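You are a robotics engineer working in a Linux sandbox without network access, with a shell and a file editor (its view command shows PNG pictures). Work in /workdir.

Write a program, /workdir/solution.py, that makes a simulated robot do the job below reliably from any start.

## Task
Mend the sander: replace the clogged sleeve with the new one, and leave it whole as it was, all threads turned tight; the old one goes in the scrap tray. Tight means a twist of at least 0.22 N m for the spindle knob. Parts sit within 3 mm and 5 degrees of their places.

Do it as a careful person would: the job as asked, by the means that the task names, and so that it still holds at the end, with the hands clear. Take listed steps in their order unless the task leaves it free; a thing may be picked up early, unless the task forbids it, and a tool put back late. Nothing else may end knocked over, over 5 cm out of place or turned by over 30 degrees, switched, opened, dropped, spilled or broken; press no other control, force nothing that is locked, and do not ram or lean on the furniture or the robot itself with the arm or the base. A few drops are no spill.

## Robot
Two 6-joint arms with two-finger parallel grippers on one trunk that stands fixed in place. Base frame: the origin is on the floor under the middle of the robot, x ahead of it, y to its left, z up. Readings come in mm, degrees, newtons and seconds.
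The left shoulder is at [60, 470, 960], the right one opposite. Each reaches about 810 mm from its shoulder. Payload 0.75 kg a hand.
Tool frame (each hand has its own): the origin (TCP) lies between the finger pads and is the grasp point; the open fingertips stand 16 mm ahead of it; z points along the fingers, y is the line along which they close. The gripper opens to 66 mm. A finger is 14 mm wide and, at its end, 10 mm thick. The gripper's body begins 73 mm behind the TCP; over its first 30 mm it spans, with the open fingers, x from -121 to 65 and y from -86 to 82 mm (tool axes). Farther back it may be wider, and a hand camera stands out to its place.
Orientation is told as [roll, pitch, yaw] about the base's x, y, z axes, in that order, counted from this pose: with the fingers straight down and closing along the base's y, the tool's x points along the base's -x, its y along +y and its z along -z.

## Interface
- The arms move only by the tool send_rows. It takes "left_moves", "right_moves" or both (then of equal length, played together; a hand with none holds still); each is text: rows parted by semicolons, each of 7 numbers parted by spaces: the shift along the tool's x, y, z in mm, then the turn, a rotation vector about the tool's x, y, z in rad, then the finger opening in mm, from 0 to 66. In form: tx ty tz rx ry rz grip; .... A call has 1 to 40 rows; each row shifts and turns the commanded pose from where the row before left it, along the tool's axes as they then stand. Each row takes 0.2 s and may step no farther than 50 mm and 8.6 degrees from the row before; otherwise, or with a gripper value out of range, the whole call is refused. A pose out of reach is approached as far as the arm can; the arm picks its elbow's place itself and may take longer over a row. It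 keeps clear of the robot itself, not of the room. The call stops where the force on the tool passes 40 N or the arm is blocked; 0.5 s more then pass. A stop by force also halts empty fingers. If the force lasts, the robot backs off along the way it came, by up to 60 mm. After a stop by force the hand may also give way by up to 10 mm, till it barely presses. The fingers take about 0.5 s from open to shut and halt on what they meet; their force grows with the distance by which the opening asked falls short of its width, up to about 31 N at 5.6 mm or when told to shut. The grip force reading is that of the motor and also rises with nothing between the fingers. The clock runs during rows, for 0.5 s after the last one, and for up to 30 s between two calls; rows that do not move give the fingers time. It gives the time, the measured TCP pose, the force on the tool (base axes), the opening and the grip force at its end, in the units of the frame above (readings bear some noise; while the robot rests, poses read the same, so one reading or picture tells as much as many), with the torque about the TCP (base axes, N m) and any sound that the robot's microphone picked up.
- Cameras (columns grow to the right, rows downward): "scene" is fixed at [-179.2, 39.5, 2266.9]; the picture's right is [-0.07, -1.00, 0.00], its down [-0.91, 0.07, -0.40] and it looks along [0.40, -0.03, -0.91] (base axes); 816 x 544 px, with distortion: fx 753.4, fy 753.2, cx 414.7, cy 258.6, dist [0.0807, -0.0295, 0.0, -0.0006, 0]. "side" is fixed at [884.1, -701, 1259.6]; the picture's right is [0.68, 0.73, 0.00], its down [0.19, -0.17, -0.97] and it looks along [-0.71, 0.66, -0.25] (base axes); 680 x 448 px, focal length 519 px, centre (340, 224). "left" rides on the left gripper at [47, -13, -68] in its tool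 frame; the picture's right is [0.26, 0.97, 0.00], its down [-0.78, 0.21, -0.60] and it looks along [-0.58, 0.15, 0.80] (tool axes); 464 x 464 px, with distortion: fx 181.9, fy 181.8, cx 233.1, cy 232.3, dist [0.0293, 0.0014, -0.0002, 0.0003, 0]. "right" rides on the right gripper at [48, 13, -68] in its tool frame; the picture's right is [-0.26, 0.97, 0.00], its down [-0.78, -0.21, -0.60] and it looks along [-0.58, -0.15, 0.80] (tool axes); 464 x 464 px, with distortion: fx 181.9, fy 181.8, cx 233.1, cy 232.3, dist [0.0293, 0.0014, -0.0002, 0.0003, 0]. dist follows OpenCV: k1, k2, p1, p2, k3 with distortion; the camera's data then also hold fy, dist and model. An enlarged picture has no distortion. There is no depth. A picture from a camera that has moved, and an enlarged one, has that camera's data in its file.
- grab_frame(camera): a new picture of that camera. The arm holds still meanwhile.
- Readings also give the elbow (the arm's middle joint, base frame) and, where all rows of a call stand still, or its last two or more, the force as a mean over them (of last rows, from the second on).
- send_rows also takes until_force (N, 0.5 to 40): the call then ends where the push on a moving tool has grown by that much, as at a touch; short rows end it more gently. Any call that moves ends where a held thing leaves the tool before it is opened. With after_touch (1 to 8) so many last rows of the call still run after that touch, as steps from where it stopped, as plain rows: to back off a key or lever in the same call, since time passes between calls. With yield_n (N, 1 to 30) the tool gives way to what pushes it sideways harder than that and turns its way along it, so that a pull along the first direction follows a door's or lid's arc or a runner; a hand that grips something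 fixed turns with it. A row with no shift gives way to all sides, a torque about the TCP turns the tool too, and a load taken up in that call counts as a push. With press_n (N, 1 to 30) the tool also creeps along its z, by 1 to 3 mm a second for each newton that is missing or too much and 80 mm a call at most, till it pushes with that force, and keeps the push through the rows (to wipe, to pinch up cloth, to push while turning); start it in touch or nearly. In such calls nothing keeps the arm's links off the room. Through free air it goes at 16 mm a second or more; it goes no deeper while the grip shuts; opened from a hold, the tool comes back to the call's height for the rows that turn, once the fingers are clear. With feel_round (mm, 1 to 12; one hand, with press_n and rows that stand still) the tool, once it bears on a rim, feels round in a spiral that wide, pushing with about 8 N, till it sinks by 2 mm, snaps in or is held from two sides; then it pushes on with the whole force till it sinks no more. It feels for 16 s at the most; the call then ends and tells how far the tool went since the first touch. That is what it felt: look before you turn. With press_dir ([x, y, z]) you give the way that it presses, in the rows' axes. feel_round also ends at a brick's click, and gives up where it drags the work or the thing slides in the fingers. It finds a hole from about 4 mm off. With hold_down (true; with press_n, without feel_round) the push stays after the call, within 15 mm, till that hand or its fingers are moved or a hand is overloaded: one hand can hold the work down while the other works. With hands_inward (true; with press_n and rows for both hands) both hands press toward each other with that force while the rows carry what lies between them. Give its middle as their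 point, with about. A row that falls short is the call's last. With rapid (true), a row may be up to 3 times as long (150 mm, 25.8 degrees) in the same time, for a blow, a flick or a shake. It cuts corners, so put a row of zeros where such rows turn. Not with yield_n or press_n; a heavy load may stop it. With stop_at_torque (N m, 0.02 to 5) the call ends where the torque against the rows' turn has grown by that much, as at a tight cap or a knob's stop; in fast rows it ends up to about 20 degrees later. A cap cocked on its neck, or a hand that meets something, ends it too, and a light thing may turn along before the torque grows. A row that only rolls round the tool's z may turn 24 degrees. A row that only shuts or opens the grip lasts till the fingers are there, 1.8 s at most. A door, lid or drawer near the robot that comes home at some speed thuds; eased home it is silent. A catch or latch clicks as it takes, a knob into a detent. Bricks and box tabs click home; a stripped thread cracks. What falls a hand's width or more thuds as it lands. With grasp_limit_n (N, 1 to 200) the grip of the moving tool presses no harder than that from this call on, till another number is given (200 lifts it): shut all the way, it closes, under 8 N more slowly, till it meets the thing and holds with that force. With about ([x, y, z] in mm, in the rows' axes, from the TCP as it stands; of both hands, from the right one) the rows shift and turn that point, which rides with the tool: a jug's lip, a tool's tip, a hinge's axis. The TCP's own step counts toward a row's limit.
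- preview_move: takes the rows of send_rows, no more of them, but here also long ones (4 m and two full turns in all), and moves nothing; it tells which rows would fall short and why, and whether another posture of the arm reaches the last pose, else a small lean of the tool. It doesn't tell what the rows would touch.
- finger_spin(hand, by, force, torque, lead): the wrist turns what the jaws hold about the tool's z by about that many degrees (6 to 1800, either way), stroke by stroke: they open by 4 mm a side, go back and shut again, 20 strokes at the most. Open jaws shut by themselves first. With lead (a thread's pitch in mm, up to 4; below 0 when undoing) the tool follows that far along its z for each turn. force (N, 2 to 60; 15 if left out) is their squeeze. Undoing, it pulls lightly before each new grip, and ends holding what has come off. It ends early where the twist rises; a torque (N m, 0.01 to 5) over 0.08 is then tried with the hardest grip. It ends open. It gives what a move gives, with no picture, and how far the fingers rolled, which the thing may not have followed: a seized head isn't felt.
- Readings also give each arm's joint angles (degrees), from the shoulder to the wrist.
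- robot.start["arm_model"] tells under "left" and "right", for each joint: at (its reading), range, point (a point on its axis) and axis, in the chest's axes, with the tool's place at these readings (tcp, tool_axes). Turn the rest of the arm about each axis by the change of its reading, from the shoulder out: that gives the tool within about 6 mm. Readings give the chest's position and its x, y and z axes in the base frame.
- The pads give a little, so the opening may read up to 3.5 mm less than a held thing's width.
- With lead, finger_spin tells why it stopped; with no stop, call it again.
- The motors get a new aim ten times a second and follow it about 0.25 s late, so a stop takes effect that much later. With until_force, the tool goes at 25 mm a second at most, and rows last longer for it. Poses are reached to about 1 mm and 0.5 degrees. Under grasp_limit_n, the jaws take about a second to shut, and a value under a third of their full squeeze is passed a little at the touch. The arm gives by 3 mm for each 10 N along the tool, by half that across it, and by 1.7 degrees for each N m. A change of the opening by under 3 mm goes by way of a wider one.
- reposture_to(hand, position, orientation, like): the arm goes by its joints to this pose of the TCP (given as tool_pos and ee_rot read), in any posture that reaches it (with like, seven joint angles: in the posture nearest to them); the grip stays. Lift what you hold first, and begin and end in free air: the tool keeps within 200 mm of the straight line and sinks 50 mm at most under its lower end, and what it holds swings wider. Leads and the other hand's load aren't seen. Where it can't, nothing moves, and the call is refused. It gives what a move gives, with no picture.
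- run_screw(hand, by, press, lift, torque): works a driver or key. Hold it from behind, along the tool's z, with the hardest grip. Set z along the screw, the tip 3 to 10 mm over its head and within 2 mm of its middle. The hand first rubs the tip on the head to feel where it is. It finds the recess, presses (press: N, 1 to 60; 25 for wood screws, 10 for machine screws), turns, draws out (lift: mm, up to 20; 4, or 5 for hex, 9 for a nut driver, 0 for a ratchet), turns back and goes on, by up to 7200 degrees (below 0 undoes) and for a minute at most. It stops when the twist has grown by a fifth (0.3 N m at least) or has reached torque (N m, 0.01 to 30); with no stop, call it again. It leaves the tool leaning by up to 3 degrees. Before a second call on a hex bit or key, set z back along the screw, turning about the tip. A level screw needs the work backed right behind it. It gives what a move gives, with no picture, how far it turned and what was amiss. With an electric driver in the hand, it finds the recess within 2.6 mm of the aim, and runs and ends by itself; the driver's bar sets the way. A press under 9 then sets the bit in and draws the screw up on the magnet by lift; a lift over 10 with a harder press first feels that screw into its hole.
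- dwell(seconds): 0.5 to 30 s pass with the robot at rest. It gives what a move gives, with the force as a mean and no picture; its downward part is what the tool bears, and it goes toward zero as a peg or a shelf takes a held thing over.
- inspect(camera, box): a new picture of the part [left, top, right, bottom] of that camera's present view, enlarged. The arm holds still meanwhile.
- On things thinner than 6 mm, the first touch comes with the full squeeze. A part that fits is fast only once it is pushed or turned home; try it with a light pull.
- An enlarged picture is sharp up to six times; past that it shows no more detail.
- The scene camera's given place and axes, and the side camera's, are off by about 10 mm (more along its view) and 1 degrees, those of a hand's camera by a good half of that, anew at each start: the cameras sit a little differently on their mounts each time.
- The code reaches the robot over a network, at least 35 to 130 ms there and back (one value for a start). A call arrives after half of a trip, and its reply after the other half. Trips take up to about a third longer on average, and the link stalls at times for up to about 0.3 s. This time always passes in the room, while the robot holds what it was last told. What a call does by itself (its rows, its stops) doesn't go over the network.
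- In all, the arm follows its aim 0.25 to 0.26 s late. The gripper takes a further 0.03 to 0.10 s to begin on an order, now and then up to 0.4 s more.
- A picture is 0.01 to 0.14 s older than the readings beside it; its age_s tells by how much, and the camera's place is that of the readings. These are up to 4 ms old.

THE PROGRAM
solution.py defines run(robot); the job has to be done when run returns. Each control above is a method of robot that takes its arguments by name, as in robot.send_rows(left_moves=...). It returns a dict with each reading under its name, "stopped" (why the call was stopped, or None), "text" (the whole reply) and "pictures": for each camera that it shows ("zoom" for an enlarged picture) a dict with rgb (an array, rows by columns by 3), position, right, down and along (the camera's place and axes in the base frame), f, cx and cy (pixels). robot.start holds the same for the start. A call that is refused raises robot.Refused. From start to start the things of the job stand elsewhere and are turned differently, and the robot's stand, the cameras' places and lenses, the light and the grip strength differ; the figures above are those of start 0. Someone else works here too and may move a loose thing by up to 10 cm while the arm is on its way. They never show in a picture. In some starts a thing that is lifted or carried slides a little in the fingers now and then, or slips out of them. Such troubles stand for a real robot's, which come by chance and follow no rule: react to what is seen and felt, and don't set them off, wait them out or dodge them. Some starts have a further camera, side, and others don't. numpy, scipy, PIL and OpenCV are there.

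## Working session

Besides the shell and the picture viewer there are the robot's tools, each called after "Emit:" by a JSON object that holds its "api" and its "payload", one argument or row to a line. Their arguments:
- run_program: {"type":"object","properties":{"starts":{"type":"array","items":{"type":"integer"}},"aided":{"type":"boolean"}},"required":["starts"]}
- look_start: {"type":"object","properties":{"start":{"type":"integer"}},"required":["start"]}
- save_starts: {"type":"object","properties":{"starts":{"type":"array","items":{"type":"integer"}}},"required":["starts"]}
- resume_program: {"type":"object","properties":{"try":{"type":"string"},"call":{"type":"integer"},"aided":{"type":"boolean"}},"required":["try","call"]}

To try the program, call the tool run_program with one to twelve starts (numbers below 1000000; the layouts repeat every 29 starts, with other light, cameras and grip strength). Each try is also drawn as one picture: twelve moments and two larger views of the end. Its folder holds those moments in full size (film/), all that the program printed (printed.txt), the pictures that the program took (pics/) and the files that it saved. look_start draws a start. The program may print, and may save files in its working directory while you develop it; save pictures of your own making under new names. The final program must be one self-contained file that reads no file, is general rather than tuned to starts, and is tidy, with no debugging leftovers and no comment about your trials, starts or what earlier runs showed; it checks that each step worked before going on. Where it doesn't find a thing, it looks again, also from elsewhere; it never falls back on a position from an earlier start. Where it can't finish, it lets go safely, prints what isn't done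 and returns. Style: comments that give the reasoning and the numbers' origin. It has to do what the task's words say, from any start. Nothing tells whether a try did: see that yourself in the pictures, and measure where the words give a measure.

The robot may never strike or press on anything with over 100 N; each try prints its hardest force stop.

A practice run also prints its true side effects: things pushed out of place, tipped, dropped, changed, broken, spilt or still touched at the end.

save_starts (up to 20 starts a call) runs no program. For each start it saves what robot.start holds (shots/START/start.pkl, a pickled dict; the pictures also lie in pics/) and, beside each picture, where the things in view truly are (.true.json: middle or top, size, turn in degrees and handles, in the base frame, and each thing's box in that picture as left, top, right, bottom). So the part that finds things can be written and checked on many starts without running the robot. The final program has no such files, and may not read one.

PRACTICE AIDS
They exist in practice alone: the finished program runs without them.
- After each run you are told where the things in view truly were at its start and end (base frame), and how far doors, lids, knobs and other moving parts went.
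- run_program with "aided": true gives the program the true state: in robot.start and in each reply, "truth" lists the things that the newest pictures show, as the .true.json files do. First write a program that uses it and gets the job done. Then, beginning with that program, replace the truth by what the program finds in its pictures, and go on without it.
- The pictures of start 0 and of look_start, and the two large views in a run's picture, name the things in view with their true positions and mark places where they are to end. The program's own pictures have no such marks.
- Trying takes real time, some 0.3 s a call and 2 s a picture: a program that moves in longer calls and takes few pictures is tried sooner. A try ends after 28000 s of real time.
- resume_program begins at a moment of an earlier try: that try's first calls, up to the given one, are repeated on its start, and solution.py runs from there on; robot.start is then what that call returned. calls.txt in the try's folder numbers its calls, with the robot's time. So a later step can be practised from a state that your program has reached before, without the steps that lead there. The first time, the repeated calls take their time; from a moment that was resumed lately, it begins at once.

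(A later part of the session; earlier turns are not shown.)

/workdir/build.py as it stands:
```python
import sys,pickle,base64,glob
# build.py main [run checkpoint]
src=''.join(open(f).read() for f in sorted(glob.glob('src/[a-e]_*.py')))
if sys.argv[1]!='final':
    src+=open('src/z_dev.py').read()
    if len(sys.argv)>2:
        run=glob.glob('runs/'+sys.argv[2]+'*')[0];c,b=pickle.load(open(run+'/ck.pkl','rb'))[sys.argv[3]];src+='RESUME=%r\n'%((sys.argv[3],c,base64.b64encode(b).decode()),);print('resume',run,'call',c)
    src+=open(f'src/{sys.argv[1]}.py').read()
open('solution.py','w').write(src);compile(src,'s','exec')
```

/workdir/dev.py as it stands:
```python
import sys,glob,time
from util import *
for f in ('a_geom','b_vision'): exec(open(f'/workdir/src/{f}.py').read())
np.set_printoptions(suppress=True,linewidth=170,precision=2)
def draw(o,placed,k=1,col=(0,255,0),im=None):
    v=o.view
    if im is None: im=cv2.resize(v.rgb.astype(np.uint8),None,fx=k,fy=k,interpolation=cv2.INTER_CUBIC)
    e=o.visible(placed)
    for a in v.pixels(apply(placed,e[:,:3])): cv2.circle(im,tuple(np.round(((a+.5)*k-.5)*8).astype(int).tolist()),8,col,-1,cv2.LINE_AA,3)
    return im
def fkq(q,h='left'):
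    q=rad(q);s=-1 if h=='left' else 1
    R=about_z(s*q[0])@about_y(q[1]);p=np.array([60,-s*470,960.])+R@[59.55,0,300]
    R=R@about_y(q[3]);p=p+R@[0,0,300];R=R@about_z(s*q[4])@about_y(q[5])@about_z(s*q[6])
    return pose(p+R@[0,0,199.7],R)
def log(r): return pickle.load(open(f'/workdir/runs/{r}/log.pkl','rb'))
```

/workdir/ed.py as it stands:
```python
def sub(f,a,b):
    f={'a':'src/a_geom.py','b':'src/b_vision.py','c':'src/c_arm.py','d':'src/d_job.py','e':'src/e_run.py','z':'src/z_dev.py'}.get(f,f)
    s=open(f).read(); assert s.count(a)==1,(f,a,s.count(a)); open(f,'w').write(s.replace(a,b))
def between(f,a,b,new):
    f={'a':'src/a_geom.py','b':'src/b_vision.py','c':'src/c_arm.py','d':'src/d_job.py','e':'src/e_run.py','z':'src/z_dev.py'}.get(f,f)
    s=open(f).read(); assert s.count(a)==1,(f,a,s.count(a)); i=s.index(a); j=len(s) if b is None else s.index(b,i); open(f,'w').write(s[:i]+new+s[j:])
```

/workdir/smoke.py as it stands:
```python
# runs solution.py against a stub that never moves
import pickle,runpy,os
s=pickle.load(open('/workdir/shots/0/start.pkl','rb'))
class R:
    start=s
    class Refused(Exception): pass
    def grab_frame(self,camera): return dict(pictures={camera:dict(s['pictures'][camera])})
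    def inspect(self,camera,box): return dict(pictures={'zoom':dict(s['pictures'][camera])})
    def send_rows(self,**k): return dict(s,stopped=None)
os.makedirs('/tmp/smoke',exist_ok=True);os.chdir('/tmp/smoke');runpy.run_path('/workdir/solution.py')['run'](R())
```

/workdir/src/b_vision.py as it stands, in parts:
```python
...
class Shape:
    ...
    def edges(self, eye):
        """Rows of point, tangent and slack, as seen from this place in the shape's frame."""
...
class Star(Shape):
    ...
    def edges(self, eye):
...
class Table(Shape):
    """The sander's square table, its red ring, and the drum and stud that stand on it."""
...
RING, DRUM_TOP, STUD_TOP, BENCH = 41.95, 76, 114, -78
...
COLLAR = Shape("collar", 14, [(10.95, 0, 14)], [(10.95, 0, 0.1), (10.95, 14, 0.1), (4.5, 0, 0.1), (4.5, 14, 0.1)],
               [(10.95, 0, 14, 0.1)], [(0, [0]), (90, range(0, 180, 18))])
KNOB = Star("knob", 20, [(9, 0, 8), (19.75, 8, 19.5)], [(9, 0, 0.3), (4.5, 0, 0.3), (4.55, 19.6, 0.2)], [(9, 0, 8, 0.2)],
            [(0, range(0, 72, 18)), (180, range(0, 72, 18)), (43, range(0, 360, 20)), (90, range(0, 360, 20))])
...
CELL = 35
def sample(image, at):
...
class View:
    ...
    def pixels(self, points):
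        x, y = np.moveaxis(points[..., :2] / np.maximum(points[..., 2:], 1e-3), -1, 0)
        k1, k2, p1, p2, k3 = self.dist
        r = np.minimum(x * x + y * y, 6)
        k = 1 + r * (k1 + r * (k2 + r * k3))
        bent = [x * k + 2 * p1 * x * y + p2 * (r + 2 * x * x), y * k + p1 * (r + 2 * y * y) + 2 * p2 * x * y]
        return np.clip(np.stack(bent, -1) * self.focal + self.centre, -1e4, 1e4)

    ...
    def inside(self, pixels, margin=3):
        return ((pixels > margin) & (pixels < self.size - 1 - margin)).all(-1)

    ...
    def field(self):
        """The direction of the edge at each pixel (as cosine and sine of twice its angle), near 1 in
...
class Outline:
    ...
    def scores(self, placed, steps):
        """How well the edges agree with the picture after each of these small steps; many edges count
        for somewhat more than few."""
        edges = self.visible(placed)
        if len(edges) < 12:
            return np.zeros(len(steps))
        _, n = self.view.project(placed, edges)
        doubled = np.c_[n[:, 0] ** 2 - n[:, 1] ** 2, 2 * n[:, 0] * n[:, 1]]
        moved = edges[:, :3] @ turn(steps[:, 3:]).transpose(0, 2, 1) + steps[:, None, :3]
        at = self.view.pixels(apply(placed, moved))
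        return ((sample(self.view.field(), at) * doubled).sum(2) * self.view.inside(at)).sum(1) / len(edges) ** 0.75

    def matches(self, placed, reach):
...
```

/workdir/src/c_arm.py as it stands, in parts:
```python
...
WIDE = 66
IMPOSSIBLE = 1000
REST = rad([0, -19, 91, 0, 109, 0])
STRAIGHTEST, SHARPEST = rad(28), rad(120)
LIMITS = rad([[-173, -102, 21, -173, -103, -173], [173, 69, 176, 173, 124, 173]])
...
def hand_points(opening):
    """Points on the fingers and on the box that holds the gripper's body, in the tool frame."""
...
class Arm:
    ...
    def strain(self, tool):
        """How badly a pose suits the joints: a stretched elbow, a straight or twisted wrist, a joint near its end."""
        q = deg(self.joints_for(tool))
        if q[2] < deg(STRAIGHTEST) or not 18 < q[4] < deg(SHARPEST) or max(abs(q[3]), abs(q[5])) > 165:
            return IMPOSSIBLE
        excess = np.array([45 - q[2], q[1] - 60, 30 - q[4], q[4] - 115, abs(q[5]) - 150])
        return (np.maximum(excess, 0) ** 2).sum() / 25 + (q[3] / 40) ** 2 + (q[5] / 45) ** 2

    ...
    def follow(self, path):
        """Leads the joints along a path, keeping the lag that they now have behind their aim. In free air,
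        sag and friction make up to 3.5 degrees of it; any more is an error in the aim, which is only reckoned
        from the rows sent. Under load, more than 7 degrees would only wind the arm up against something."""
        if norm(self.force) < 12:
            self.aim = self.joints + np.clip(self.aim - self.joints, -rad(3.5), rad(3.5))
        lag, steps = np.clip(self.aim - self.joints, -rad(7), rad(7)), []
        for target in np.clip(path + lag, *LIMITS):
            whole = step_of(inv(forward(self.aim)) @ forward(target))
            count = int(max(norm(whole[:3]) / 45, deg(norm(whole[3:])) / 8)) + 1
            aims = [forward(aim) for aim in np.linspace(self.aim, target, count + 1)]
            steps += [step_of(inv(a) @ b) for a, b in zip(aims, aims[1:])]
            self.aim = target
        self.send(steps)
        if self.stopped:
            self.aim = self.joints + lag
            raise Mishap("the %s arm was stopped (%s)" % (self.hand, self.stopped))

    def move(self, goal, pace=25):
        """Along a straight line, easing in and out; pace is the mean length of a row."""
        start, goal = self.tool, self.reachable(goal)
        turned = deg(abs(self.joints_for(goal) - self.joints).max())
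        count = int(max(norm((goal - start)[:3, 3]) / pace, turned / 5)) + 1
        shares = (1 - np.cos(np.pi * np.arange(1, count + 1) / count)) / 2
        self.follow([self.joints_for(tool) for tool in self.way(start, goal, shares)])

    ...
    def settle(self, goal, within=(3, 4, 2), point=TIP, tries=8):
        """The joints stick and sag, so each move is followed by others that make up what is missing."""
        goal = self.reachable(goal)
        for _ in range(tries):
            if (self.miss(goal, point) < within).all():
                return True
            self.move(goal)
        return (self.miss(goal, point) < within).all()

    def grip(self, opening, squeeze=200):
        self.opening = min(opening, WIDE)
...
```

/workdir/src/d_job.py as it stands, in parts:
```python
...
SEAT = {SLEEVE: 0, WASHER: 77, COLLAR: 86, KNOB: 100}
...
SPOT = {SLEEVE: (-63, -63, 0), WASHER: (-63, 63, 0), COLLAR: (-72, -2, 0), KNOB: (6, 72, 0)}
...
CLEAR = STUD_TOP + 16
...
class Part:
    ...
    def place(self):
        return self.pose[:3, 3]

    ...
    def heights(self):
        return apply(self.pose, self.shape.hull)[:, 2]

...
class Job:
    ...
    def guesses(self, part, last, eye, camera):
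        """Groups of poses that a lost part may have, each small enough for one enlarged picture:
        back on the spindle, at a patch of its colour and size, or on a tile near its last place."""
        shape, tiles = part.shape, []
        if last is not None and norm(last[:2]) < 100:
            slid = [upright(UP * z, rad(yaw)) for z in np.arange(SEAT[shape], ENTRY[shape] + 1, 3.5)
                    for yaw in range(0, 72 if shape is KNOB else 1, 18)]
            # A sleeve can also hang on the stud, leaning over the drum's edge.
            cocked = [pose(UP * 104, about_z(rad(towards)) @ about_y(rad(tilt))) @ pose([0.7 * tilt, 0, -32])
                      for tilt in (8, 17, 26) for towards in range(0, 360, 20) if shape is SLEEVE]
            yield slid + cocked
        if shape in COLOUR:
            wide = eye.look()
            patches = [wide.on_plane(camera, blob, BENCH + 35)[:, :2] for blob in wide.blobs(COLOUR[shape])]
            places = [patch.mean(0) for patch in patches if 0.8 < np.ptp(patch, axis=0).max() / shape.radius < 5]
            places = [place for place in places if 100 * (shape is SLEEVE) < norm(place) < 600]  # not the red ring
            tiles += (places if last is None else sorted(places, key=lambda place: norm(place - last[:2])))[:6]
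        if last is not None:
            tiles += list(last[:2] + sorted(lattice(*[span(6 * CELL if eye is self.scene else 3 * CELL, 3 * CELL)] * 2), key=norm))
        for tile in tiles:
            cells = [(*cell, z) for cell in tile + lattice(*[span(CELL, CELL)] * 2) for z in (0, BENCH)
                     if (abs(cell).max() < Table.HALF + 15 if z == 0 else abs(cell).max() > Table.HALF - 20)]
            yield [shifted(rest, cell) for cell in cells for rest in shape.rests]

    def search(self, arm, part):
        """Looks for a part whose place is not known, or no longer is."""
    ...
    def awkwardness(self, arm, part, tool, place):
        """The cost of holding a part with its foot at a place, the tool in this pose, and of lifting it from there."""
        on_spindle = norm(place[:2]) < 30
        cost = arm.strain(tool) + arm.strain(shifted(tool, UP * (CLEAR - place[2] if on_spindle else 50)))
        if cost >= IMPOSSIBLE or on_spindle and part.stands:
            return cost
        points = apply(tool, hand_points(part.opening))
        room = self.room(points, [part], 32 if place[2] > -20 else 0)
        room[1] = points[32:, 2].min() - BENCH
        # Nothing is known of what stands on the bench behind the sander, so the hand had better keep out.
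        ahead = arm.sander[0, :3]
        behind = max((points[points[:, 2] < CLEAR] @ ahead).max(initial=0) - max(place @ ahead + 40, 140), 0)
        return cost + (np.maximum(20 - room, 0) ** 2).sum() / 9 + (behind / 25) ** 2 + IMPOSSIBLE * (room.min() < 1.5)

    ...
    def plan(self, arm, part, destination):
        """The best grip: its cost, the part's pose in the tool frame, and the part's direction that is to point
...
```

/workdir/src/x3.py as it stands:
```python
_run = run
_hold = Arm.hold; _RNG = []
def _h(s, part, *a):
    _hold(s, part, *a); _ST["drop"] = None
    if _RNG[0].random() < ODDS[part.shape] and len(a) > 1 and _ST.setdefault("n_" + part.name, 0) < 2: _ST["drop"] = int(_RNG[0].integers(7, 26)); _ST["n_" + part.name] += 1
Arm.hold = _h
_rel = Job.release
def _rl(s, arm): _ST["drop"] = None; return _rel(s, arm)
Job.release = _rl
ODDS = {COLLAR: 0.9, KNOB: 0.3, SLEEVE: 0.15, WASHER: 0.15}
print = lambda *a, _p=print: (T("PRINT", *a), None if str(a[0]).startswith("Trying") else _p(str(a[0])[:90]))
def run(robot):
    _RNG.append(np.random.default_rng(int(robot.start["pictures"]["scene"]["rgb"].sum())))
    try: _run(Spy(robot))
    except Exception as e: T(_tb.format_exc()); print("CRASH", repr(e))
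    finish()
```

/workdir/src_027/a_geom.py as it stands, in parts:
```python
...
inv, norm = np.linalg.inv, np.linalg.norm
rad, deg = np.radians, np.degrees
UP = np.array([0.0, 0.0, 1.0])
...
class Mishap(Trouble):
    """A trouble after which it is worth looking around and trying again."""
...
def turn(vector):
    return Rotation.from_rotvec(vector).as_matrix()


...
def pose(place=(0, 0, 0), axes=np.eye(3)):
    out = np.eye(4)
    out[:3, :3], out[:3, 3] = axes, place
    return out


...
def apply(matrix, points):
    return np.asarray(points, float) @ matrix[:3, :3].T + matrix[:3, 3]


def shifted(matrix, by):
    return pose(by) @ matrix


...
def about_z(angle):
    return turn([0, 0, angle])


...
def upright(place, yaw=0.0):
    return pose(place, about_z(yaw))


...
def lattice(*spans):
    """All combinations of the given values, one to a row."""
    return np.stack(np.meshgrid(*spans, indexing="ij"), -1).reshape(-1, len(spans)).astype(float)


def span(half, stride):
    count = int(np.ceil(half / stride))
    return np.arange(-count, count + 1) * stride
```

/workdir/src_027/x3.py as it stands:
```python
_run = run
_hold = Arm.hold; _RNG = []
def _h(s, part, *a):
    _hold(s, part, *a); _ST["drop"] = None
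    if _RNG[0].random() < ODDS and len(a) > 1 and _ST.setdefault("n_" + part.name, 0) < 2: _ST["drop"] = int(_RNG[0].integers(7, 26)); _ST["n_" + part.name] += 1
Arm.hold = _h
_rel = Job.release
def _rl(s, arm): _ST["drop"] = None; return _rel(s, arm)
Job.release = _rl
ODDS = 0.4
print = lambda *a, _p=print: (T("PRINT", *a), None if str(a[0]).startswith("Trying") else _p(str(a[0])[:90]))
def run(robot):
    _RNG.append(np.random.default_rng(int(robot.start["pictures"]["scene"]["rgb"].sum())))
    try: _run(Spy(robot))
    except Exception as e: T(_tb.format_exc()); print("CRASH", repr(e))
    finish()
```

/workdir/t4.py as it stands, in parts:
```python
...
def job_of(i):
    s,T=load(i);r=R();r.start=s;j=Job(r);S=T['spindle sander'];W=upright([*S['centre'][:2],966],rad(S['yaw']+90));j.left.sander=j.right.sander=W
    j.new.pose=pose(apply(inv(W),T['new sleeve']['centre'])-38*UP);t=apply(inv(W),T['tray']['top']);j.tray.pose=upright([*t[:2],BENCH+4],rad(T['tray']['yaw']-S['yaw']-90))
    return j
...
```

```bash
cd /workdir && ls runs | tail -12; cat tt.sh; d=$(ls -d runs/029_*110*); grep -n "INJECT\|STOP\|!!!\|search\|PICK\|spot\|plan" $d/trace.txt | cut -c1-190 | sed -n 1,90p
```

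```text
028_start55
028_start56
029_start102
029_start104
029_start106
029_start107
029_start108
029_start109
029_start110
029_start111
029_start112
029_start113
# tt.sh run pattern before after
grep -v "sight True" runs/$1/trace.txt | grep "^ *[0-9.]* #" | cut -c1-${5:-180} | grep -m1 -B$3 -A$4 -- "$2"
3:  0.0 #4  search n=2 new sleeve [-137.8,-158.0,-76.9] y71 l0.2 TRUE[-141,-154,-78] y49 t0
23: 23.3 #13    spot True 0.97/108 d[0.1,0.1,0.1][-0.1,-0.3,-18.3] knob [0.1,-0.1,100.1] y53 l0.3 TRUE[0,0,100] y54 t0
26: 24.9 #16    spot True 0.98/109 d[-0.1,0.0,-0.1][-0.2,-0.2,-0.0] knob [0.0,-0.2,100.0] y53 l0.3 TRUE[0,0,100] y54 t0
29: 28.2 #19    spot True 0.96/106 d[-0.1,0.1,-0.0][-0.2,-0.2,0.1] knob [0.1,-0.2,100.0] y53 l0.3 TRUE[0,0,100] y54 t0
36: 37.3 #27    spot True 0.99/107 d[0.3,0.1,-0.0][-0.0,-0.1,0.5] knob [-0.0,0.2,100.9] y53 l0.1 TRUE[0,0,101] y53 t0
43: 46.2 #33    spot True 1.00/108 d[-0.3,-0.0,-0.0][0.1,-0.3,0.0] knob [-0.0,-0.0,101.9] y53 l0.3 TRUE[0,0,102] y53 t0
50: 55.6 #39    spot True 0.98/106 d[-0.5,0.0,-0.0][0.0,-0.4,1.0] knob [-0.1,-0.3,102.9] y53 l0.4 TRUE[0,0,103] y53 t0
57: 65.2 #45    spot True 1.00/108 d[-0.4,0.1,0.1][-0.0,-0.5,0.6] knob [-0.2,-0.6,103.9] y53 l0.5 TRUE[0,0,104] y53 t0
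64: 75.3 #51    spot True 1.00/108 d[-0.1,0.0,-0.0][0.0,-0.5,0.6] knob [-0.2,-0.6,104.9] y53 l0.5 TRUE[0,0,105] y53 t0
71: 84.3 #57    spot True 0.99/107 d[-0.2,-0.0,0.1][-0.0,-0.5,-0.0] knob [-0.2,-0.6,106.0] y52 l0.5 TRUE[0,0,106] y52 t0
78: 95.3 #65    spot True 1.00/108 d[-0.2,0.0,-0.0][0.0,-0.5,-0.0] knob [-0.2,-0.6,106.9] y51 l0.5 TRUE[0,0,107] y51 t0
85:105.9 #72    spot True 1.00/108 d[0.0,-0.0,-0.5][-0.0,-0.5,1.0] knob [-0.1,-0.5,107.4] y51 l0.5 TRUE[0,0,107] y51 t0
87:111.6 #75  plan left cost 2.8 q[-44,7,79,-1,71,-5] local 26 up[-0.00,0.00,1.00]
88:111.6 #75  PICK knob left
89:111.6 #75    plan left cost 2.8 q[-44,7,79,-1,71,-5] local 26 up[-0.00,0.00,1.00]
93:114.0 #78    spot True 0.99/107 d[0.1,-0.1,0.4][-0.1,0.1,-0.9] knob [-0.2,-0.6,107.8] y50 l0.1 TRUE[0,0,107] y51 t0
94:114.0 #78    plan left cost 2.6 q[-44,7,78,-1,72,-5] local 26 up[0.00,0.00,1.00]
98:117.5 #82    spot True 1.00/108 d[-0.2,-0.0,0.2][0.1,0.0,0.0] knob [-0.3,-0.5,108.0] y50 l0.1 TRUE[0,0,107] y51 t0
117:139.8 #106    spot True 0.98/106 d[-0.2,0.4,1.3][-0.2,-0.3,-0.6] knob [6.9,71.6,-0.3] y34 l0.4 TRUE[8,71,0] y34 t0
118:139.8 #106  plan left cost 10.6 q[-43,3,90,-2,58,-1] local 32 up[0.00,-0.00,1.00]
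119:139.8 #106  PICK collar left
120:139.8 #106    plan left cost 10.6 q[-43,3,90,-2,58,-1] local 32 up[0.00,-0.00,1.00]
127:148.6 #113    spot True 0.92/61 d[-0.1,-0.1,0.2][0.1,0.3,-0.0] collar [-0.1,0.1,86.2] y0 l0.3 TRUE[0,0,86] y54 t0
128:148.6 #113    plan left cost 10.6 q[-43,3,90,-3,58,-0] local 32 up[0.00,-0.00,1.00]
132:153.4 #119    spot True 0.91/60 d[-0.0,-0.1,-0.0][0.0,0.3,-0.0] collar [-0.2,0.2,86.2] y0 l0.3 TRUE[0,0,86] y54 t0
141:165.7 #134    INJECT
142:168.5 #135    !!! Mishap the left arm was stopped (injected drop)
160:172.4 #143    search n=4 collar [-72.2,-8.3,-0.3] y0 l0.4 TRUE[-72,-8,0] y2 t0
161:172.4 #143  plan left cost 6.1 q[-43,7,85,-3,65,0] local 26 up[0.00,-0.00,1.00]
162:172.4 #143  PICK washer left
163:172.4 #143    plan left cost 6.1 q[-43,7,85,-3,65,0] local 26 up[0.00,-0.00,1.00]
168:181.3 #148    spot True 0.96/96 d[-0.3,-0.1,0.3][0.2,0.4,-0.0] washer [-0.2,0.3,77.3] y71 l0.4 TRUE[0,0,77] y54 t0
169:181.3 #148    plan left cost 6.3 q[-43,7,85,-2,65,-1] local 26 up[0.00,-0.00,1.00]
173:186.0 #154    spot True 0.96/96 d[0.1,0.1,-0.1][0.1,0.3,0.0] washer [-0.1,0.3,77.2] y71 l0.3 TRUE[0,0,77] y54 t0
193:217.0 #187    spot True 0.94/106 d[-1.4,0.1,-0.7][-0.2,1.3,0.0] washer [-64.2,63.6,2.0] y0 l1.4 TRUE[-63,63,0] y0 t0
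194:217.0 #187  plan left cost 2.7 q[-43,10,86,-2,65,-0] local 20 up[-0.00,0.00,1.00]
195:217.0 #187  PICK clogged sleeve left
196:217.0 #187    plan left cost 2.7 q[-43,10,86,-2,65,-0] local 20 up[-0.00,0.00,1.00]
202:222.8 #192    spot True 0.99/171 d[-0.1,0.1,-0.0][0.1,0.1,-0.0] clogged sleeve [0.0,0.3,-0.0] y71 l0.1 TRUE[0,0,0] y54 t0
203:222.8 #192    plan left cost 2.7 q[-43,11,84,-2,68,-1] local 20 up[-0.00,0.00,1.00]
207:225.7 #195    spot True 0.99/170 d[0.1,-0.1,-0.0][0.1,0.1,0.0] clogged sleeve [0.0,0.3,-0.0] y71 l0.1 TRUE[0,0,0] y54 t0
227:252.4 #224    spot True 0.98/176 d[-1.5,-0.4,-0.3][0.4,-0.4,-0.0] clogged sleeve [-62.9,-61.8,-1.0] y71 l0.6 TRUE[-64,-62,0] y4 t0
228:252.4 #224  plan right cost 1.7 q[62,31,59,-1,56,-5] local 32 up[-0.00,-0.00,1.00]
233:260.6 #227  PICK clogged sleeve right
234:260.6 #227    plan right cost 1.7 q[62,31,59,-1,56,-5] local 32 up[-0.00,-0.00,1.00]
239:269.7 #234    spot True 0.96/172 d[-1.5,1.0,-0.5][-0.5,-0.7,-0.0] clogged sleeve [-63.5,-62.0,-1.5] y71 l0.8 TRUE[-64,-62,0] y4 t0
240:269.7 #234    plan right cost 1.5 q[61,28,62,-0,56,-6] local 32 up[-0.00,-0.00,1.00]
244:277.1 #244    spot True 0.92/165 d[-0.4,0.7,-0.3][-0.7,-0.5,-0.0] clogged sleeve [-63.1,-61.9,-1.8] y71 l0.9 TRUE[-64,-62,0] y4 t0
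275:316.8 #285    spot True 0.98/177 d[-3.0,-1.1,2.3][-0.9,-0.5,0.0] clogged sleeve [-74.0,-340.1,-71.3] y0 l1.0 TRUE[-86,-339,-74] y47 t0
276:316.8 #285  plan right cost 1.6 q[62,8,108,-8,31,8] local 32 up[-0.00,-0.00,1.00]
277:316.8 #285  PICK new sleeve right
278:316.8 #285    plan right cost 1.6 q[62,8,108,-8,31,8] local 32 up[-0.00,-0.00,1.00]
283:322.8 #290    spot True 0.94/170 d[8.2,2.8,-0.1][-1.0,-0.8,0.0] new sleeve [-131.7,-150.9,-77.0] y0 l1.3 TRUE[-141,-154,-78] y49 t0
284:322.8 #290    plan right cost 1.6 q[60,9,107,2,30,-11] local 32 up[-0.00,-0.00,1.00]
288:332.4 #298    spot True 0.95/171 d[0.1,2.9,-0.4][-0.8,-0.6,0.0] new sleeve [-132.6,-149.1,-77.3] y0 l1.0 TRUE[-141,-154,-78] y49 t0
302:350.6 #316    INJECT
303:351.8 #317    !!! Mishap the right arm was stopped (injected drop)
319:368.0 #336    spot True 0.97/175 d[-3.7,0.6,-1.1][-0.5,-0.7,-0.0] new sleeve [-65.6,-63.8,-1.8] y71 l0.9 TRUE[-66,-63,0] y43 t0
320:368.0 #336  plan left cost 1.4 q[-57,19,74,10,74,-37] local 20 up[-0.00,0.00,1.00]
325:375.6 #339  PICK new sleeve left
326:375.6 #339    plan left cost 1.4 q[-57,19,74,10,74,-37] local 20 up[-0.00,0.00,1.00]
331:383.1 #345    spot True 0.99/179 d[-0.2,-0.4,0.6][0.5,-0.5,0.0] new sleeve [-65.1,-64.0,-1.2] y71 l0.7 TRUE[-66,-63,0] y43 t0
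332:383.1 #345    plan left cost 1.5 q[-57,19,73,9,74,-37] local 20 up[-0.00,0.00,1.00]
336:386.4 #350    spot True 0.98/178 d[-0.6,-0.6,0.4][0.4,-0.4,0.0] new sleeve [-65.2,-64.0,-0.8] y71 l0.6 TRUE[-66,-63,0] y43 t0
366:428.4 #403    spot True 0.99/171 d[-0.8,-0.2,-0.6][0.2,-0.8,0.0] new sleeve [0.2,-0.2,-0.6] y0 l0.8 TRUE[0,0,0] y24 t0
367:428.4 #403  plan left cost 4.1 q[-52,-4,113,12,54,-36] local 26 up[0.00,0.00,1.00]
368:428.4 #403  PICK washer left
369:428.4 #403    plan left cost 4.1 q[-52,-4,113,12,54,-36] local 26 up[0.00,0.00,1.00]
375:436.0 #410    spot True 0.96/108 d[0.4,1.6,-0.5][-0.1,1.0,0.0] washer [-63.0,64.7,1.5] y0 l1.0 TRUE[-63,63,0] y0 t0
376:436.0 #410    plan left cost 4.6 q[-52,-5,115,14,51,-38] local 26 up[0.00,0.00,1.00]
380:438.6 #414    spot True 0.89/102 d[0.6,0.1,-1.4][0.0,0.0,-0.0] washer [-62.5,64.4,0.2] y0 l0.0 TRUE[-63,63,0] y0 t0
413:479.7 #470    spot True 0.98/100 d[-0.5,0.0,0.3][0.0,0.1,0.0] washer [-0.2,0.5,77.3] y0 l0.1 TRUE[-1,0,77] y53 t0
414:479.7 #470  plan left cost 11.5 q[-59,4,106,24,49,-51] local 32 up[-0.00,0.00,1.00]
415:479.7 #470  PICK collar left
416:479.7 #470    plan left cost 11.5 q[-59,4,106,24,49,-51] local 32 up[-0.00,0.00,1.00]
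423:490.1 #478    spot True 1.00/80 d[0.5,-0.3,-0.1][0.2,-0.2,-0.0] collar [-72.0,-8.8,-0.4] y0 l0.3 TRUE[-72,-8,0] y2 t0
424:490.1 #478    plan left cost 11.6 q[-59,4,105,22,49,-49] local 32 up[-0.00,0.00,1.00]
428:493.3 #481    spot True 1.00/80 d[-0.4,0.2,0.0][-0.1,-0.3,-0.0] collar [-72.1,-8.5,-0.4] y0 l0.3 TRUE[-72,-8,0] y2 t0
437:506.5 #495    INJECT
438:508.7 #496    !!! Mishap the left arm was stopped (injected drop)
466:527.8 #512    search n=13 collar [-22.3,-6.4,95.9] y0 l0.7 TRUE[-24,1,86] y67 t0
467:527.8 #512  plan left cost 0.0 q[-46,9,77,-1,76,-4] local 20 up[-0.00,0.00,1.00]
468:527.8 #512  PICK collar left
469:527.8 #512    plan left cost 0.0 q[-46,9,77,-1,76,-4] local 20 up[-0.00,0.00,1.00]
475:537.5 #518    spot True 0.97/78 d[-7.9,2.4,-9.5][-0.0,0.4,-0.0] collar [-24.2,1.6,86.4] y0 l0.4 TRUE[-24,1,86] y67 t0
476:537.5 #518    plan left cost 0.0 q[-46,8,80,-1,75,-4] local 20 up[-0.00,0.00,1.00]
489:546.7 #529    spot True 0.94/74 d[-0.1,-0.1,0.0][0.1,0.3,-0.0] collar [-24.4,1.7,86.4] y0 l0.3 TRUE[-24,1,86] y67 t0
490:548.0 #530    STOP stopped in row 1 (left hand): the force on the tool passed its limit at 62 N (the readings are from after the stop); the commanded pose is now the mea
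491:548.0 #530    !!! Mishap the left arm was stopped (stopped in row 1 (left hand): the force on the tool passed its limit at 62 N (the readings are from after the stop); the commanded pose
522:573.6 #552    search n=18 collar [-22.2,-6.6,96.0] y0 l0.8 TRUE[-24,1,86] y67 t0
```

```bash
cd /workdir && d=$(ls -d runs/029_*110*); sed -n 466,492p $d/trace.txt | cut -c1-200; grep -n "STOP" $d/trace.txt | cut -c1-130
```

```text
527.8 #512    search n=13 collar [-22.3,-6.4,95.9] y0 l0.7 TRUE[-24,1,86] y67 t0
527.8 #512  plan left cost 0.0 q[-46,9,77,-1,76,-4] local 20 up[-0.00,0.00,1.00]
527.8 #512  PICK collar left
527.8 #512    plan left cost 0.0 q[-46,9,77,-1,76,-4] local 20 up[-0.00,0.00,1.00]
534.8 #513    LONG left 361 [0,5,0] to [-21,-8,156]
534.8 #513    settle True n=1 [4.5,0.3,0.9] tip[-20.7,-3.9,156.4] gap 65.8/0 F[-2,4,-4] tw0.01 q[-46,11,63,-1,89,-4]
536.6 #515    settle True n=2 [1.2,2.3,0.1] tip[-20.5,-9.6,129.7] gap 65.8/0 F[2,-5,2] tw-0.02 q[-46,10,70,-1,82,-4]
537.5 #516    grip tip[-20.9,-8.9,129.1] gap 38.0/0 F[3,-4,3] tw-0.01 q[-46,10,70,-1,82,-4]
537.5 #518    sight True 0.91/273 d[0.3,-0.5,-0.8][-0.0,-0.1,-0.1] patch[0.6,-0.3,0.3]
537.5 #518    spot True 0.97/78 d[-7.9,2.4,-9.5][-0.0,0.4,-0.0] collar [-24.2,1.6,86.4] y0 l0.4 TRUE[-24,1,86] y67 t0
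537.5 #518    plan left cost 0.0 q[-46,8,80,-1,75,-4] local 20 up[-0.00,0.00,1.00]
540.4 #519    settle True n=1 [2.1,1.3,0.2] tip[-24.7,-1.6,113.7] gap 38.0/0 F[2,-4,2] tw-0.01 q[-46,9,75,-1,80,-4]
546.7 #527    settle False n=8 [1.3,7.0,0.9] tip[-24.3,-0.7,111.5] gap 36.8/0 F[-9,10,36] tw0.05 q[-46,8,76,-1,78,-4]
546.7 #527       move #519 n2 want[-46.0,8.6,75.0,-1.3,79.5,-3.7] aim[-46.4,6.7,76.7,-1.4,77.6,-3.6] q[-46.2,8.6,74.7,-1.3,79.7,-4.0] F[2,-4,2]
546.7 #527       move #520 n1 want[-46.0,8.4,76.8,-1.3,77.9,-3.7] aim[-46.2,6.5,78.8,-1.4,75.8,-3.3] q[-46.1,7.5,76.8,-1.4,77.6,-3.4] F[0,-4,7]
546.7 #527       move #521 n1 want[-46.0,8.4,76.8,-1.3,77.9,-3.7] aim[-46.0,7.4,78.7,-1.3,76.1,-3.6] q[-46.1,7.5,76.8,-1.3,77.7,-3.2] F[-1,-2,6]
546.7 #527       move #522 n1 want[-46.0,8.4,76.8,-1.3,77.9,-3.7] aim[-45.9,8.2,78.7,-1.2,76.3,-4.1] q[-46.2,7.5,76.8,-1.2,77.7,-3.3] F[-2,0,12]
546.7 #527       move #523 n1 want[-46.0,8.4,76.8,-1.3,77.9,-3.7] aim[-45.7,9.1,78.6,-1.3,76.5,-4.5] q[-46.3,7.6,76.8,-0.9,77.7,-3.8] F[-2,1,16]
546.7 #527       move #524 n1 want[-46.0,8.4,76.8,-1.3,77.9,-3.7] aim[-45.3,9.9,78.6,-1.7,76.7,-4.3] q[-46.1,7.7,76.4,-1.4,78.0,-3.9] F[-5,5,20]
546.7 #527       move #525 n1 want[-46.0,8.4,76.8,-1.3,77.9,-3.7] aim[-45.2,10.6,78.9,-1.6,76.6,-4.1] q[-46.0,7.8,76.4,-1.4,78.0,-3.9] F[-6,5,26]
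546.7 #527       move #526 n1 want[-46.0,8.4,76.8,-1.3,77.9,-3.7] aim[-45.1,11.2,79.3,-1.4,76.6,-3.9] q[-46.1,7.8,76.4,-1.3,78.0,-3.9] F[-7,6,32]
546.7 #527       move #527 n1 want[-46.0,8.4,76.8,-1.3,77.9,-3.7] aim[-45.0,11.8,79.6,-1.4,76.5,-3.7] q[-46.1,7.8,76.4,-1.3,78.0,-3.9] F[-9,10,36]
546.7 #529    sight True 0.96/269 d[0.3,-0.1,0.1][0.2,0.1,0.1] patch[0.2,0.2,0.1]
546.7 #529    spot True 0.94/74 d[-0.1,-0.1,0.0][0.1,0.3,-0.0] collar [-24.4,1.7,86.4] y0 l0.3 TRUE[-24,1,86] y67 t0
548.0 #530    STOP stopped in row 1 (left hand): the force on the tool passed its limit at 62 N (the readings are from after the stop); the commanded pose is now the mea
548.0 #530    !!! Mishap the left arm was stopped (stopped in row 1 (left hand): the force on the tool passed its limit at 62 N (the readings are from after the stop); the commanded pose is now the me
548.0 #530       move #520 n1 want[-46.0,8.4,76.8,-1.3,77.9,-3.7] aim[-46.2,6.5,78.8,-1.4,75.8,-3.3] q[-46.1,7.5,76.8,-1.4,77.6,-3.4] F[0,-4,7]
490:548.0 #530    STOP stopped in row 1 (left hand): the force on the tool passed its limit at 62 N (the readings are from after t
546:594.5 #572    STOP stopped in row 1 (left hand): the force on the tool passed its limit at 54 N (the readings are from after t
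588:636.6 #609    STOP stopped in row 1 (left hand): the force on the tool passed its limit at 40 N (the readings are from after t
631:679.3 #647    STOP stopped in row 1 (left hand): the force on the tool passed its limit at 44 N (the readings are from after t
673:720.0 #683    STOP stopped in row 1 (left hand): the force on the tool passed its limit at 41 N (the readings are from after t
715:755.7 #717    STOP stopped in row 1 (left hand): the force on the tool passed its limit at 43 N (the readings are from after t
780:808.6 #765    STOP stopped in row 1 (left hand): the force on the tool passed its limit at 47 N (the readings are from after t
990:1043.6 #981    STOP stopped in row 40 (left hand): the torque grew by the amount asked; the commanded pose is now the measured
```

```bash
cd /workdir && cat > fstat.py <<'E'
import re,glob,sys,numpy as np
R=[]
for f in sorted(glob.glob('runs/02[4-9]*/trace.txt')):
    for l in open(f):
        m=re.search(r'settle (True|False) n=(\d+).*F\[(.*?)\]',l)
        if m and int(m[2])>0:
            F=np.array(eval(m[3]));R.append((np.linalg.norm(F),f[5:-10],l.strip()[:170]))
a=np.array([r[0] for r in R]);print(len(a),np.percentile(a,[50,90,99,99.9]))
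for r in sorted(R,reverse=True)[:32]:print('%.0f'%r[0],*r[1:])
E
python fstat.py
```

```text
4709 [3.         5.74456265 7.54451286 9.68848247]
38 029_start110 546.7 #527    settle False n=8 [1.3,7.0,0.9] tip[-24.3,-0.7,111.5] gap 36.8/0 F[-9,10,36] tw0.05 q[-46,8,76,-1,78,-4]
38 029_start110 847.8 #800    settle False n=8 [0.5,7.1,0.9] tip[-22.7,-0.7,111.5] gap 38.0/0 F[-7,11,36] tw-0.00 q[-46,8,76,-1,78,-4]
35 029_start110 593.0 #569    settle False n=8 [0.9,7.6,1.0] tip[-23.9,-0.6,112.1] gap 36.9/0 F[-8,7,33] tw0.20 q[-46,8,76,-1,78,-4]
33 029_start110 807.6 #764    settle False n=8 [0.9,3.9,0.5] tip[-23.1,0.4,97.4] gap 38.9/3 F[-7,22,23] tw-0.31 q[-46,10,76,-1,78,-4]
11 029_start110 855.0 #810    settle False n=8 [3.5,5.1,1.3] tip[-24.8,1.7,88.4] gap 37.8/0 F[-5,10,-2] tw-0.17 q[-46,9,79,-1,76,-3]
9 029_start110 268.7 #231    settle True n=4 [2.7,0.2,0.5] tip[-63.7,-57.7,121.5] gap 65.8/0 F[6,6,3] tw-0.00 q[62,33,40,-1,73,-4]
9 028_start101 32.5 #27    settle True n=2 [1.3,2.1,0.4] tip[3.5,0.2,93.9] gap 56.0/0 F[6,-6,3] tw-0.02 q[-46,34,36,2,112,158]
9 028_start56 398.7 #349  settle True n=3 [0.6,0.4,0.2] tip[-62.3,-58.7,119.5] gap 65.5/0 F[2,8,3] tw-0.00 q[66,40,29,-2,72,0]
9 029_start108 301.4 #253    settle True n=1 [0.6,1.2,0.4] tip[-64.5,-62.3,77.3] gap 66.0/0 F[6,6,2] tw-0.01 q[62,36,45,-1,62,2]
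9 029_start110 861.4 #818    settle False n=8 [4.5,1.3,0.6] tip[-19.8,1.7,88.1] gap 39.2/4 F[5,7,1] tw-0.12 q[-46,8,80,-1,75,-3]
9 028_start102 42.2 #31    settle True n=3 [0.6,0.2,0.3] tip[3.8,1.3,97.3] gap 54.3/0 F[7,-4,3] tw0.01 q[-52,38,29,3,110,132]
9 027_start11 328.3 #278    settle True n=4 [1.6,0.4,0.3] tip[-65.6,-59.2,98.1] gap 66.1/0 F[1,8,3] tw0.01 q[64,34,44,4,64,-4]
9 025_start22 301.4 #271    settle True n=3 [1.8,1.1,0.2] tip[-60.5,-60.7,96.2] gap 66.1/0 F[4,7,3] tw-0.02 q[61,32,44,-1,77,1]
9 029_start110 800.9 #754    settle False n=8 [2.2,2.1,0.3] tip[-21.5,-2.1,102.3] gap 38.6/2 F[-0,8,-3] tw-0.19 q[-46,9,77,-1,78,-3]
8 025_start17 686.5 #680    settle True n=3 [0.8,1.1,0.3] tip[1.4,-3.0,98.6] gap 53.9/0 F[6,-5,3] tw0.01 q[-43,31,40,-4,109,-140]
8 029_start109 323.5 #271    settle True n=1 [0.8,0.4,0.5] tip[-63.5,-60.1,79.9] gap 66.1/0 F[4,7,2] tw-0.02 q[62,31,48,-0,74,1]
8 029_start109 100.9 #65    settle True n=1 [1.4,0.2,0.1] tip[4.5,-1.8,101.7] gap 54.4/0 F[4,-6,4] tw-0.02 q[-46,31,40,-1,107,151]
8 029_start102 65.0 #48    settle True n=4 [1.2,0.6,0.6] tip[4.9,1.2,98.7] gap 54.1/0 F[6,-4,4] tw0.00 q[-52,37,30,2,110,131]
8 027_start27 305.9 #269    settle True n=1 [1.3,0.9,0.4] tip[-60.9,-57.0,48.6] gap 66.2/0 F[2,8,0] tw-0.01 q[65,35,52,2,54,-7]
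8 029_start107 781.5 #747    settle True n=2 [1.0,2.9,0.3] tip[-0.1,-4.0,100.7] gap 56.0/0 F[3,-7,3] tw-0.04 q[-52,31,40,-1,108,-146]
8 027_start25 265.6 #239    settle True n=2 [0.4,0.0,0.3] tip[-63.4,-60.1,97.6] gap 66.1/0 F[-3,-7,-3] tw-0.01 q[60,38,34,6,76,-3]
8 025_start22 303.1 #274    settle True n=1 [0.8,0.5,0.7] tip[-62.9,-62.9,87.2] gap 66.1/0 F[3,7,3] tw-0.00 q[62,31,47,-1,76,2]
8 024_start10 43.6 #32    settle True n=2 [0.5,1.9,0.3] tip[2.8,-1.4,95.1] gap 54.2/0 F[3,-7,3] tw0.03 q[-50,33,38,-3,109,135]
8 025_start21 289.7 #256    settle True n=4 [1.0,1.7,0.3] tip[-60.9,-57.3,98.9] gap 66.0/0 F[7,4,1] tw0.01 q[60,39,36,3,68,-7]
8 029_start110 269.7 #232    settle True n=1 [0.5,0.3,0.4] tip[-61.7,-59.0,96.9] gap 65.8/0 F[5,6,2] tw0.00 q[62,32,47,-1,67,-4]
8 027_start23 318.5 #278    settle True n=1 [2.3,2.9,0.3] tip[-61.3,-52.6,93.5] gap 65.9/0 F[5,6,2] tw-0.02 q[62,32,48,-0,67,-6]
8 025_start4 334.3 #291    settle True n=1 [1.0,0.0,0.8] tip[-59.0,-60.8,93.8] gap 66.3/0 F[5,6,2] tw-0.04 q[63,35,43,-4,65,2]
8 025_start21 293.2 #260    settle True n=1 [1.6,0.4,0.4] tip[-58.7,-59.4,85.9] gap 66.0/0 F[6,5,2] tw0.00 q[63,38,40,-5,65,7]
8 028_start56 322.2 #268    settle True n=1 [0.9,0.0,0.7] tip[-66.0,-60.4,97.4] gap 65.8/0 F[3,7,2] tw0.00 q[66,38,38,2,65,-5]
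8 028_start103 611.5 #567    settle True n=1 [0.7,1.1,0.5] tip[170.1,-68.6,-58.3] gap 38.2/0 F[-5,-6,-1] tw0.02 q[38,52,43,31,52,-43]
8 028_start101 320.9 #283    settle True n=1 [1.3,0.9,0.2] tip[-63.0,-56.9,96.5] gap 65.8/0 F[3,7,2] tw0.03 q[64,31,48,-3,70,-3]
8 025_start6 306.7 #262    settle True n=3 [1.3,2.7,0.5] tip[-62.8,-59.3,100.2] gap 65.9/0 F[3,7,2] tw-0.00 q[61,36,34,0,84,4]
```

```bash
cd /workdir && cp -r src src_029 && cat > /tmp/e.py <<'E'
from ed import *
sub('b','''        moved = edges[:, :3] @ turn(steps[:, 3:]).transpose(0, 2, 1) + steps[:, None, :3]
        at = self.view.pixels(apply(placed, moved))
        return ((sample(self.view.field(), at) * doubled).sum(2) * self.view.inside(at)).sum(1) / len(edges) ** 0.75
''','''        scores = []
        for batch in np.array_split(steps, len(steps) // 1000 + 1):  # all at once would fill the memory
            moved = edges[:, :3] @ turn(batch[:, 3:]).transpose(0, 2, 1) + batch[:, None, :3]
            at = self.view.pixels(apply(placed, moved))
            scores.append(((sample(self.view.field(), at) * doubled).sum(2) * self.view.inside(at)).sum(1))
        return np.concatenate(scores) / len(edges) ** 0.75
''')
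sub('c','''            self.move(goal)
        return''','''            self.move(goal)
            if norm(self.force) > FRICTION + 6:
                raise Mishap("the %s hand has met something" % self.hand)
        return''')
sub('c','if norm(self.force) < 12:','if norm(self.force) < FRICTION:')
sub('c','IMPOSSIBLE = 1000\n','IMPOSSIBLE = 1000\nFRICTION = 12\n')
sub('d','''        on_spindle = norm(place[:2]) < 30
        cost = arm.strain(tool) + arm.strain(shifted(tool, UP * (CLEAR - place[2] if on_spindle else 50)))
        if cost >= IMPOSSIBLE or on_spindle and part.stands:
            return cost
        points = apply(tool, hand_points(part.opening))
        room = self.room(points, [part], 32 if place[2] > -20 else 0)
''','''        cost = arm.strain(tool) + arm.strain(shifted(tool, UP * (CLEAR - place[2] if norm(place[:2]) < 30 else 50)))
        if cost >= IMPOSSIBLE or norm(place[:2]) < 8 and part.stands:  # all else on the spindle is below the hand
            return cost
        points = apply(tool, hand_points(part.opening))
        beneath = [other for other in self.parts if other.mounted and other.heights.max() < place[2] + 3]
        room = self.room(points, [part] + beneath, 32 if place[2] > -20 else 0)
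''')
sub('d','''            cells = [(*cell, z) for cell in tile + lattice(*[span(CELL, CELL)] * 2) for z in (0, BENCH)
                     if (abs(cell).max() < Table.HALF + 15 if z == 0 else abs(cell).max() > Table.HALF - 20)]
            yield''','''            cells = [(*cell, z) for cell in tile + lattice(*[span(CELL, CELL)] * 2) for z in (0, BENCH)
                     if (abs(cell).max() < Table.HALF + 15 if z == 0 else abs(cell).max() > Table.HALF - 20)]
            yield''')
sub('d','''            yield slid + cocked
''','''            # A collar has room to stand beside the stud.
            beside = [upright([x, y, SEAT[shape]]) for x, y in lattice(*[(-16, 16)] * 2) if shape is COLLAR]
            yield slid + cocked + beside
''')
E
python /tmp/e.py && sed -i 's/^ODDS = .*/ODDS = {COLLAR: 0.3, KNOB: 0.9, SLEEVE: 0.1, WASHER: 0.1}/' src/x3.py && cat t7.py | head -60; cat t4.py
```

```text
from t4 import *
import builtins
rng=np.random.default_rng(int(sys.argv[2]) if len(sys.argv)>2 else 0)
def sim(i,name,rest,place,yaw):
    j=job_of(i);log=[]
    # state while reassembling
    order=[j.new,j.washer,j.collar,j.knob];p={q.name:q for q in j.parts}[name]
    j.old.pose=pose(j.tray.place);j.old.mounted=False
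    for k,q in enumerate(order):
        q.mounted=k<order.index(p);q.pose=pose(UP*SEAT[q.shape]) if q.mounted else pose(SPOT[q.shape])
    p.pose=upright(place,yaw)@rest
    pts=apply(p.pose,p.shape.hull)
    if j.room(pts,[p])[2:].min()<1 or (place[2]<0 and (abs(pts[:,:2]).max(1)<75).any()): return None
    j.call_up=lambda arm:setattr(j,'at_work',arm)
    def pick(arm,part,dest):
        c,g,up=j.plan(arm,part,dest);log.append('%s %.0f'%(arm.hand[0],c));arm.joints=arm.joints_for(part.pose@inv(g));arm.hold(part,g,up)
    def put(arm,place,doubt=0):
        c,t=j.best_heading(arm,p,arm.footing,place);p.pose=j.carry_pose(arm.footing,place,t)@arm.grasp
        if lean(p.pose)<69 and p.shape is KNOB or abs(p.pose[2,2])>0.7 and p.shape is not KNOB: p.pose=upright([*p.middle[:2],place[2]],yaw_of(p.pose))
        else: log.append('lying')
        arm.held=None
    j.pick=pick;j.put_down=put;j.thread_on=lambda arm:put(arm,UP*SEAT[p.shape])
    try:
        for _ in range(6):
            if j.whereabouts(p) is SPINDLE: return True,log
            j.carry(p,SPINDLE)
    except Trouble as e: log.append(str(e)[:12])
    return False,log
name=sys.argv[1];sh={'collar':COLLAR,'knob':KNOB,'new sleeve':SLEEVE,'washer':WASHER}[name];res=[];t0=time.time()
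while time.time()-t0<250:
    i=int(rng.integers(29));rest=sh.rests[int(rng.integers(len(sh.rests)))]
    if sh is KNOB: rest=sh.rests[int(rng.choice([0,4,4,4,8,26]))]
    if rng.random()<.6: place=np.r_[rng.uniform(-95,95,2),0]
    else: place=np.r_[rng.uniform(-150,150),rng.uniform(-330,-100),BENCH]
    if place[2]<0 and not 230<apply(job_of(i).left.sander,place)[0]<540: continue
    y=rng.uniform(0,2*np.pi);o=sim(i,name,rest,place,y)
    if o is None: continue
    res.append((o[0],place[2],o[1]))
    if not o[0]: print(i,place.round(),'lean %.0f yaw %.0f'%(lean(rest),deg(y)),o[1],flush=True)
for z in (0,BENCH): print(z,sum(r[0] for r in res if r[1]==z),'of',sum(r[1]==z for r in res),'worst costs',np.percentile([max(int(x[2:]) for x in r[2] if x[1]==' ') for r in res if r[0] and r[1]==z],[50,90,100]))
# offline plan check on the layouts
from dev import *
for f in ('c_arm','d_job'): exec(open(f'/workdir/src/{f}.py').read())
class R: pass
def job_of(i):
    s,T=load(i);r=R();r.start=s;j=Job(r);S=T['spindle sander'];W=upright([*S['centre'][:2],966],rad(S['yaw']+90));j.left.sander=j.right.sander=W
    j.new.pose=pose(apply(inv(W),T['new sleeve']['centre'])-38*UP);t=apply(inv(W),T['tray']['top']);j.tray.pose=upright([*t[:2],BENCH+4],rad(T['tray']['yaw']-S['yaw']-90))
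    return j
if __name__=='__main__':
  for i in range(29):
    j=job_of(i);out=[];t=time.time()
    def P(arm,p,d):
        d=np.array(d,float);c,g,up=j.plan(arm,p,d)
        if g is None: out.append('  IMPOSSIBLE   ')
        else:
            tool=p.pose@inv(g);c2,h2=j.best_heading(arm,p,g@p.shape.footing(up),d)
            out.append('%4.0f/%2.0f %+4.0f%+4.0f'%(c,deg(np.arccos(-tool[2,2])),(deg(heading(tool[:3,1])-np.pi/2-arm.towards(p.place))+180)%360-180,(deg(h2-arm.towards(d))+180)%360-180))
        p.pose=pose(d);p.mounted=False
    for p in (j.knob,j.collar,j.washer,j.old): P(j.left,p,SPOT[p.shape])
    P(j.right,j.old,j.tray.place);P(j.right,j.new,SPOT[SLEEVE])
    for p in (j.new,j.washer,j.collar,j.knob): P(j.left,p,UP*SEAT[p.shape])
    print('%2d'%i,'|'.join(out),'%.1f'%(time.time()-t))
```

```bash
cd /workdir && cat > t9.py <<'E'
from t4 import *
for i in (110%29,3,7):
  for a in range(0,360,60):
    j=job_of(i);j.old.pose=pose(j.tray.place);j.old.mounted=False;j.new.pose=pose();j.new.mounted=True;j.knob.pose=pose(SPOT[KNOB]);j.knob.mounted=False
    p=j.collar;p.mounted=False;p.pose=pose(about_z(rad(a))@[20,0,86])
    c,g,up=j.plan(j.left,p,UP*86)
    if g is None: print(i,a,'imp');continue
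    tool=p.pose@inv(g);print(i,a,'%.1f'%c,j.room(apply(tool,hand_points(p.opening)),[p,j.washer,j.new]).round(0),round(deg(np.arccos(-tool[2,2]))))
E
python t9.py; python build.py x3 && python smoke.py 2>&1 | tail -3
```

```text
23 0 12.8 [ 87. 165.  11. 283.  72. 268.] 20
23 60 10.4 [ 87. 165.  13. 321.  71. 289.] 20
23 120 5.4 [ 87. 165.  13. 301.  69. 295.] 20
23 180 10.4 [ 87. 165.  13. 270.  75. 271.] 20
23 240 12.8 [ 87. 165.  11. 300.  94. 264.] 20
23 300 9.4 [ 87. 165.  11. 282.  88. 263.] 20
3 0 10.1 [ 87. 165.  11. 294.  72. 288.] 20
3 60 17.9 [ 87. 165.  11. 321.  74. 310.] 26
3 120 7.1 [ 87. 165.  13. 334.  69. 330.] 20
3 180 6.7 [ 87. 165.  13. 308.  75. 303.] 20
3 240 16.1 [ 87. 165.  11. 268.  86. 265.] 20
3 300 10.3 [ 87. 165.  11. 297.  85. 290.] 20
7 0 11.1 [ 87. 165.  11. 304.  72. 290.] 20
7 60 13.2 [ 87. 165.  12. 323.  72. 326.] 20
7 120 5.9 [ 87. 165.  13. 314.  69. 314.] 20
7 180 8.2 [ 87. 165.  13. 300.  75. 276.] 20
7 240 15.6 [ 87. 165.  11. 296.  94. 292.] 20
7 300 9.8 [ 87. 165.  11. 286.  85. 284.] 20
Stopped: the right arm does not get where it is sent. Not done: finding sander, tray and n
```

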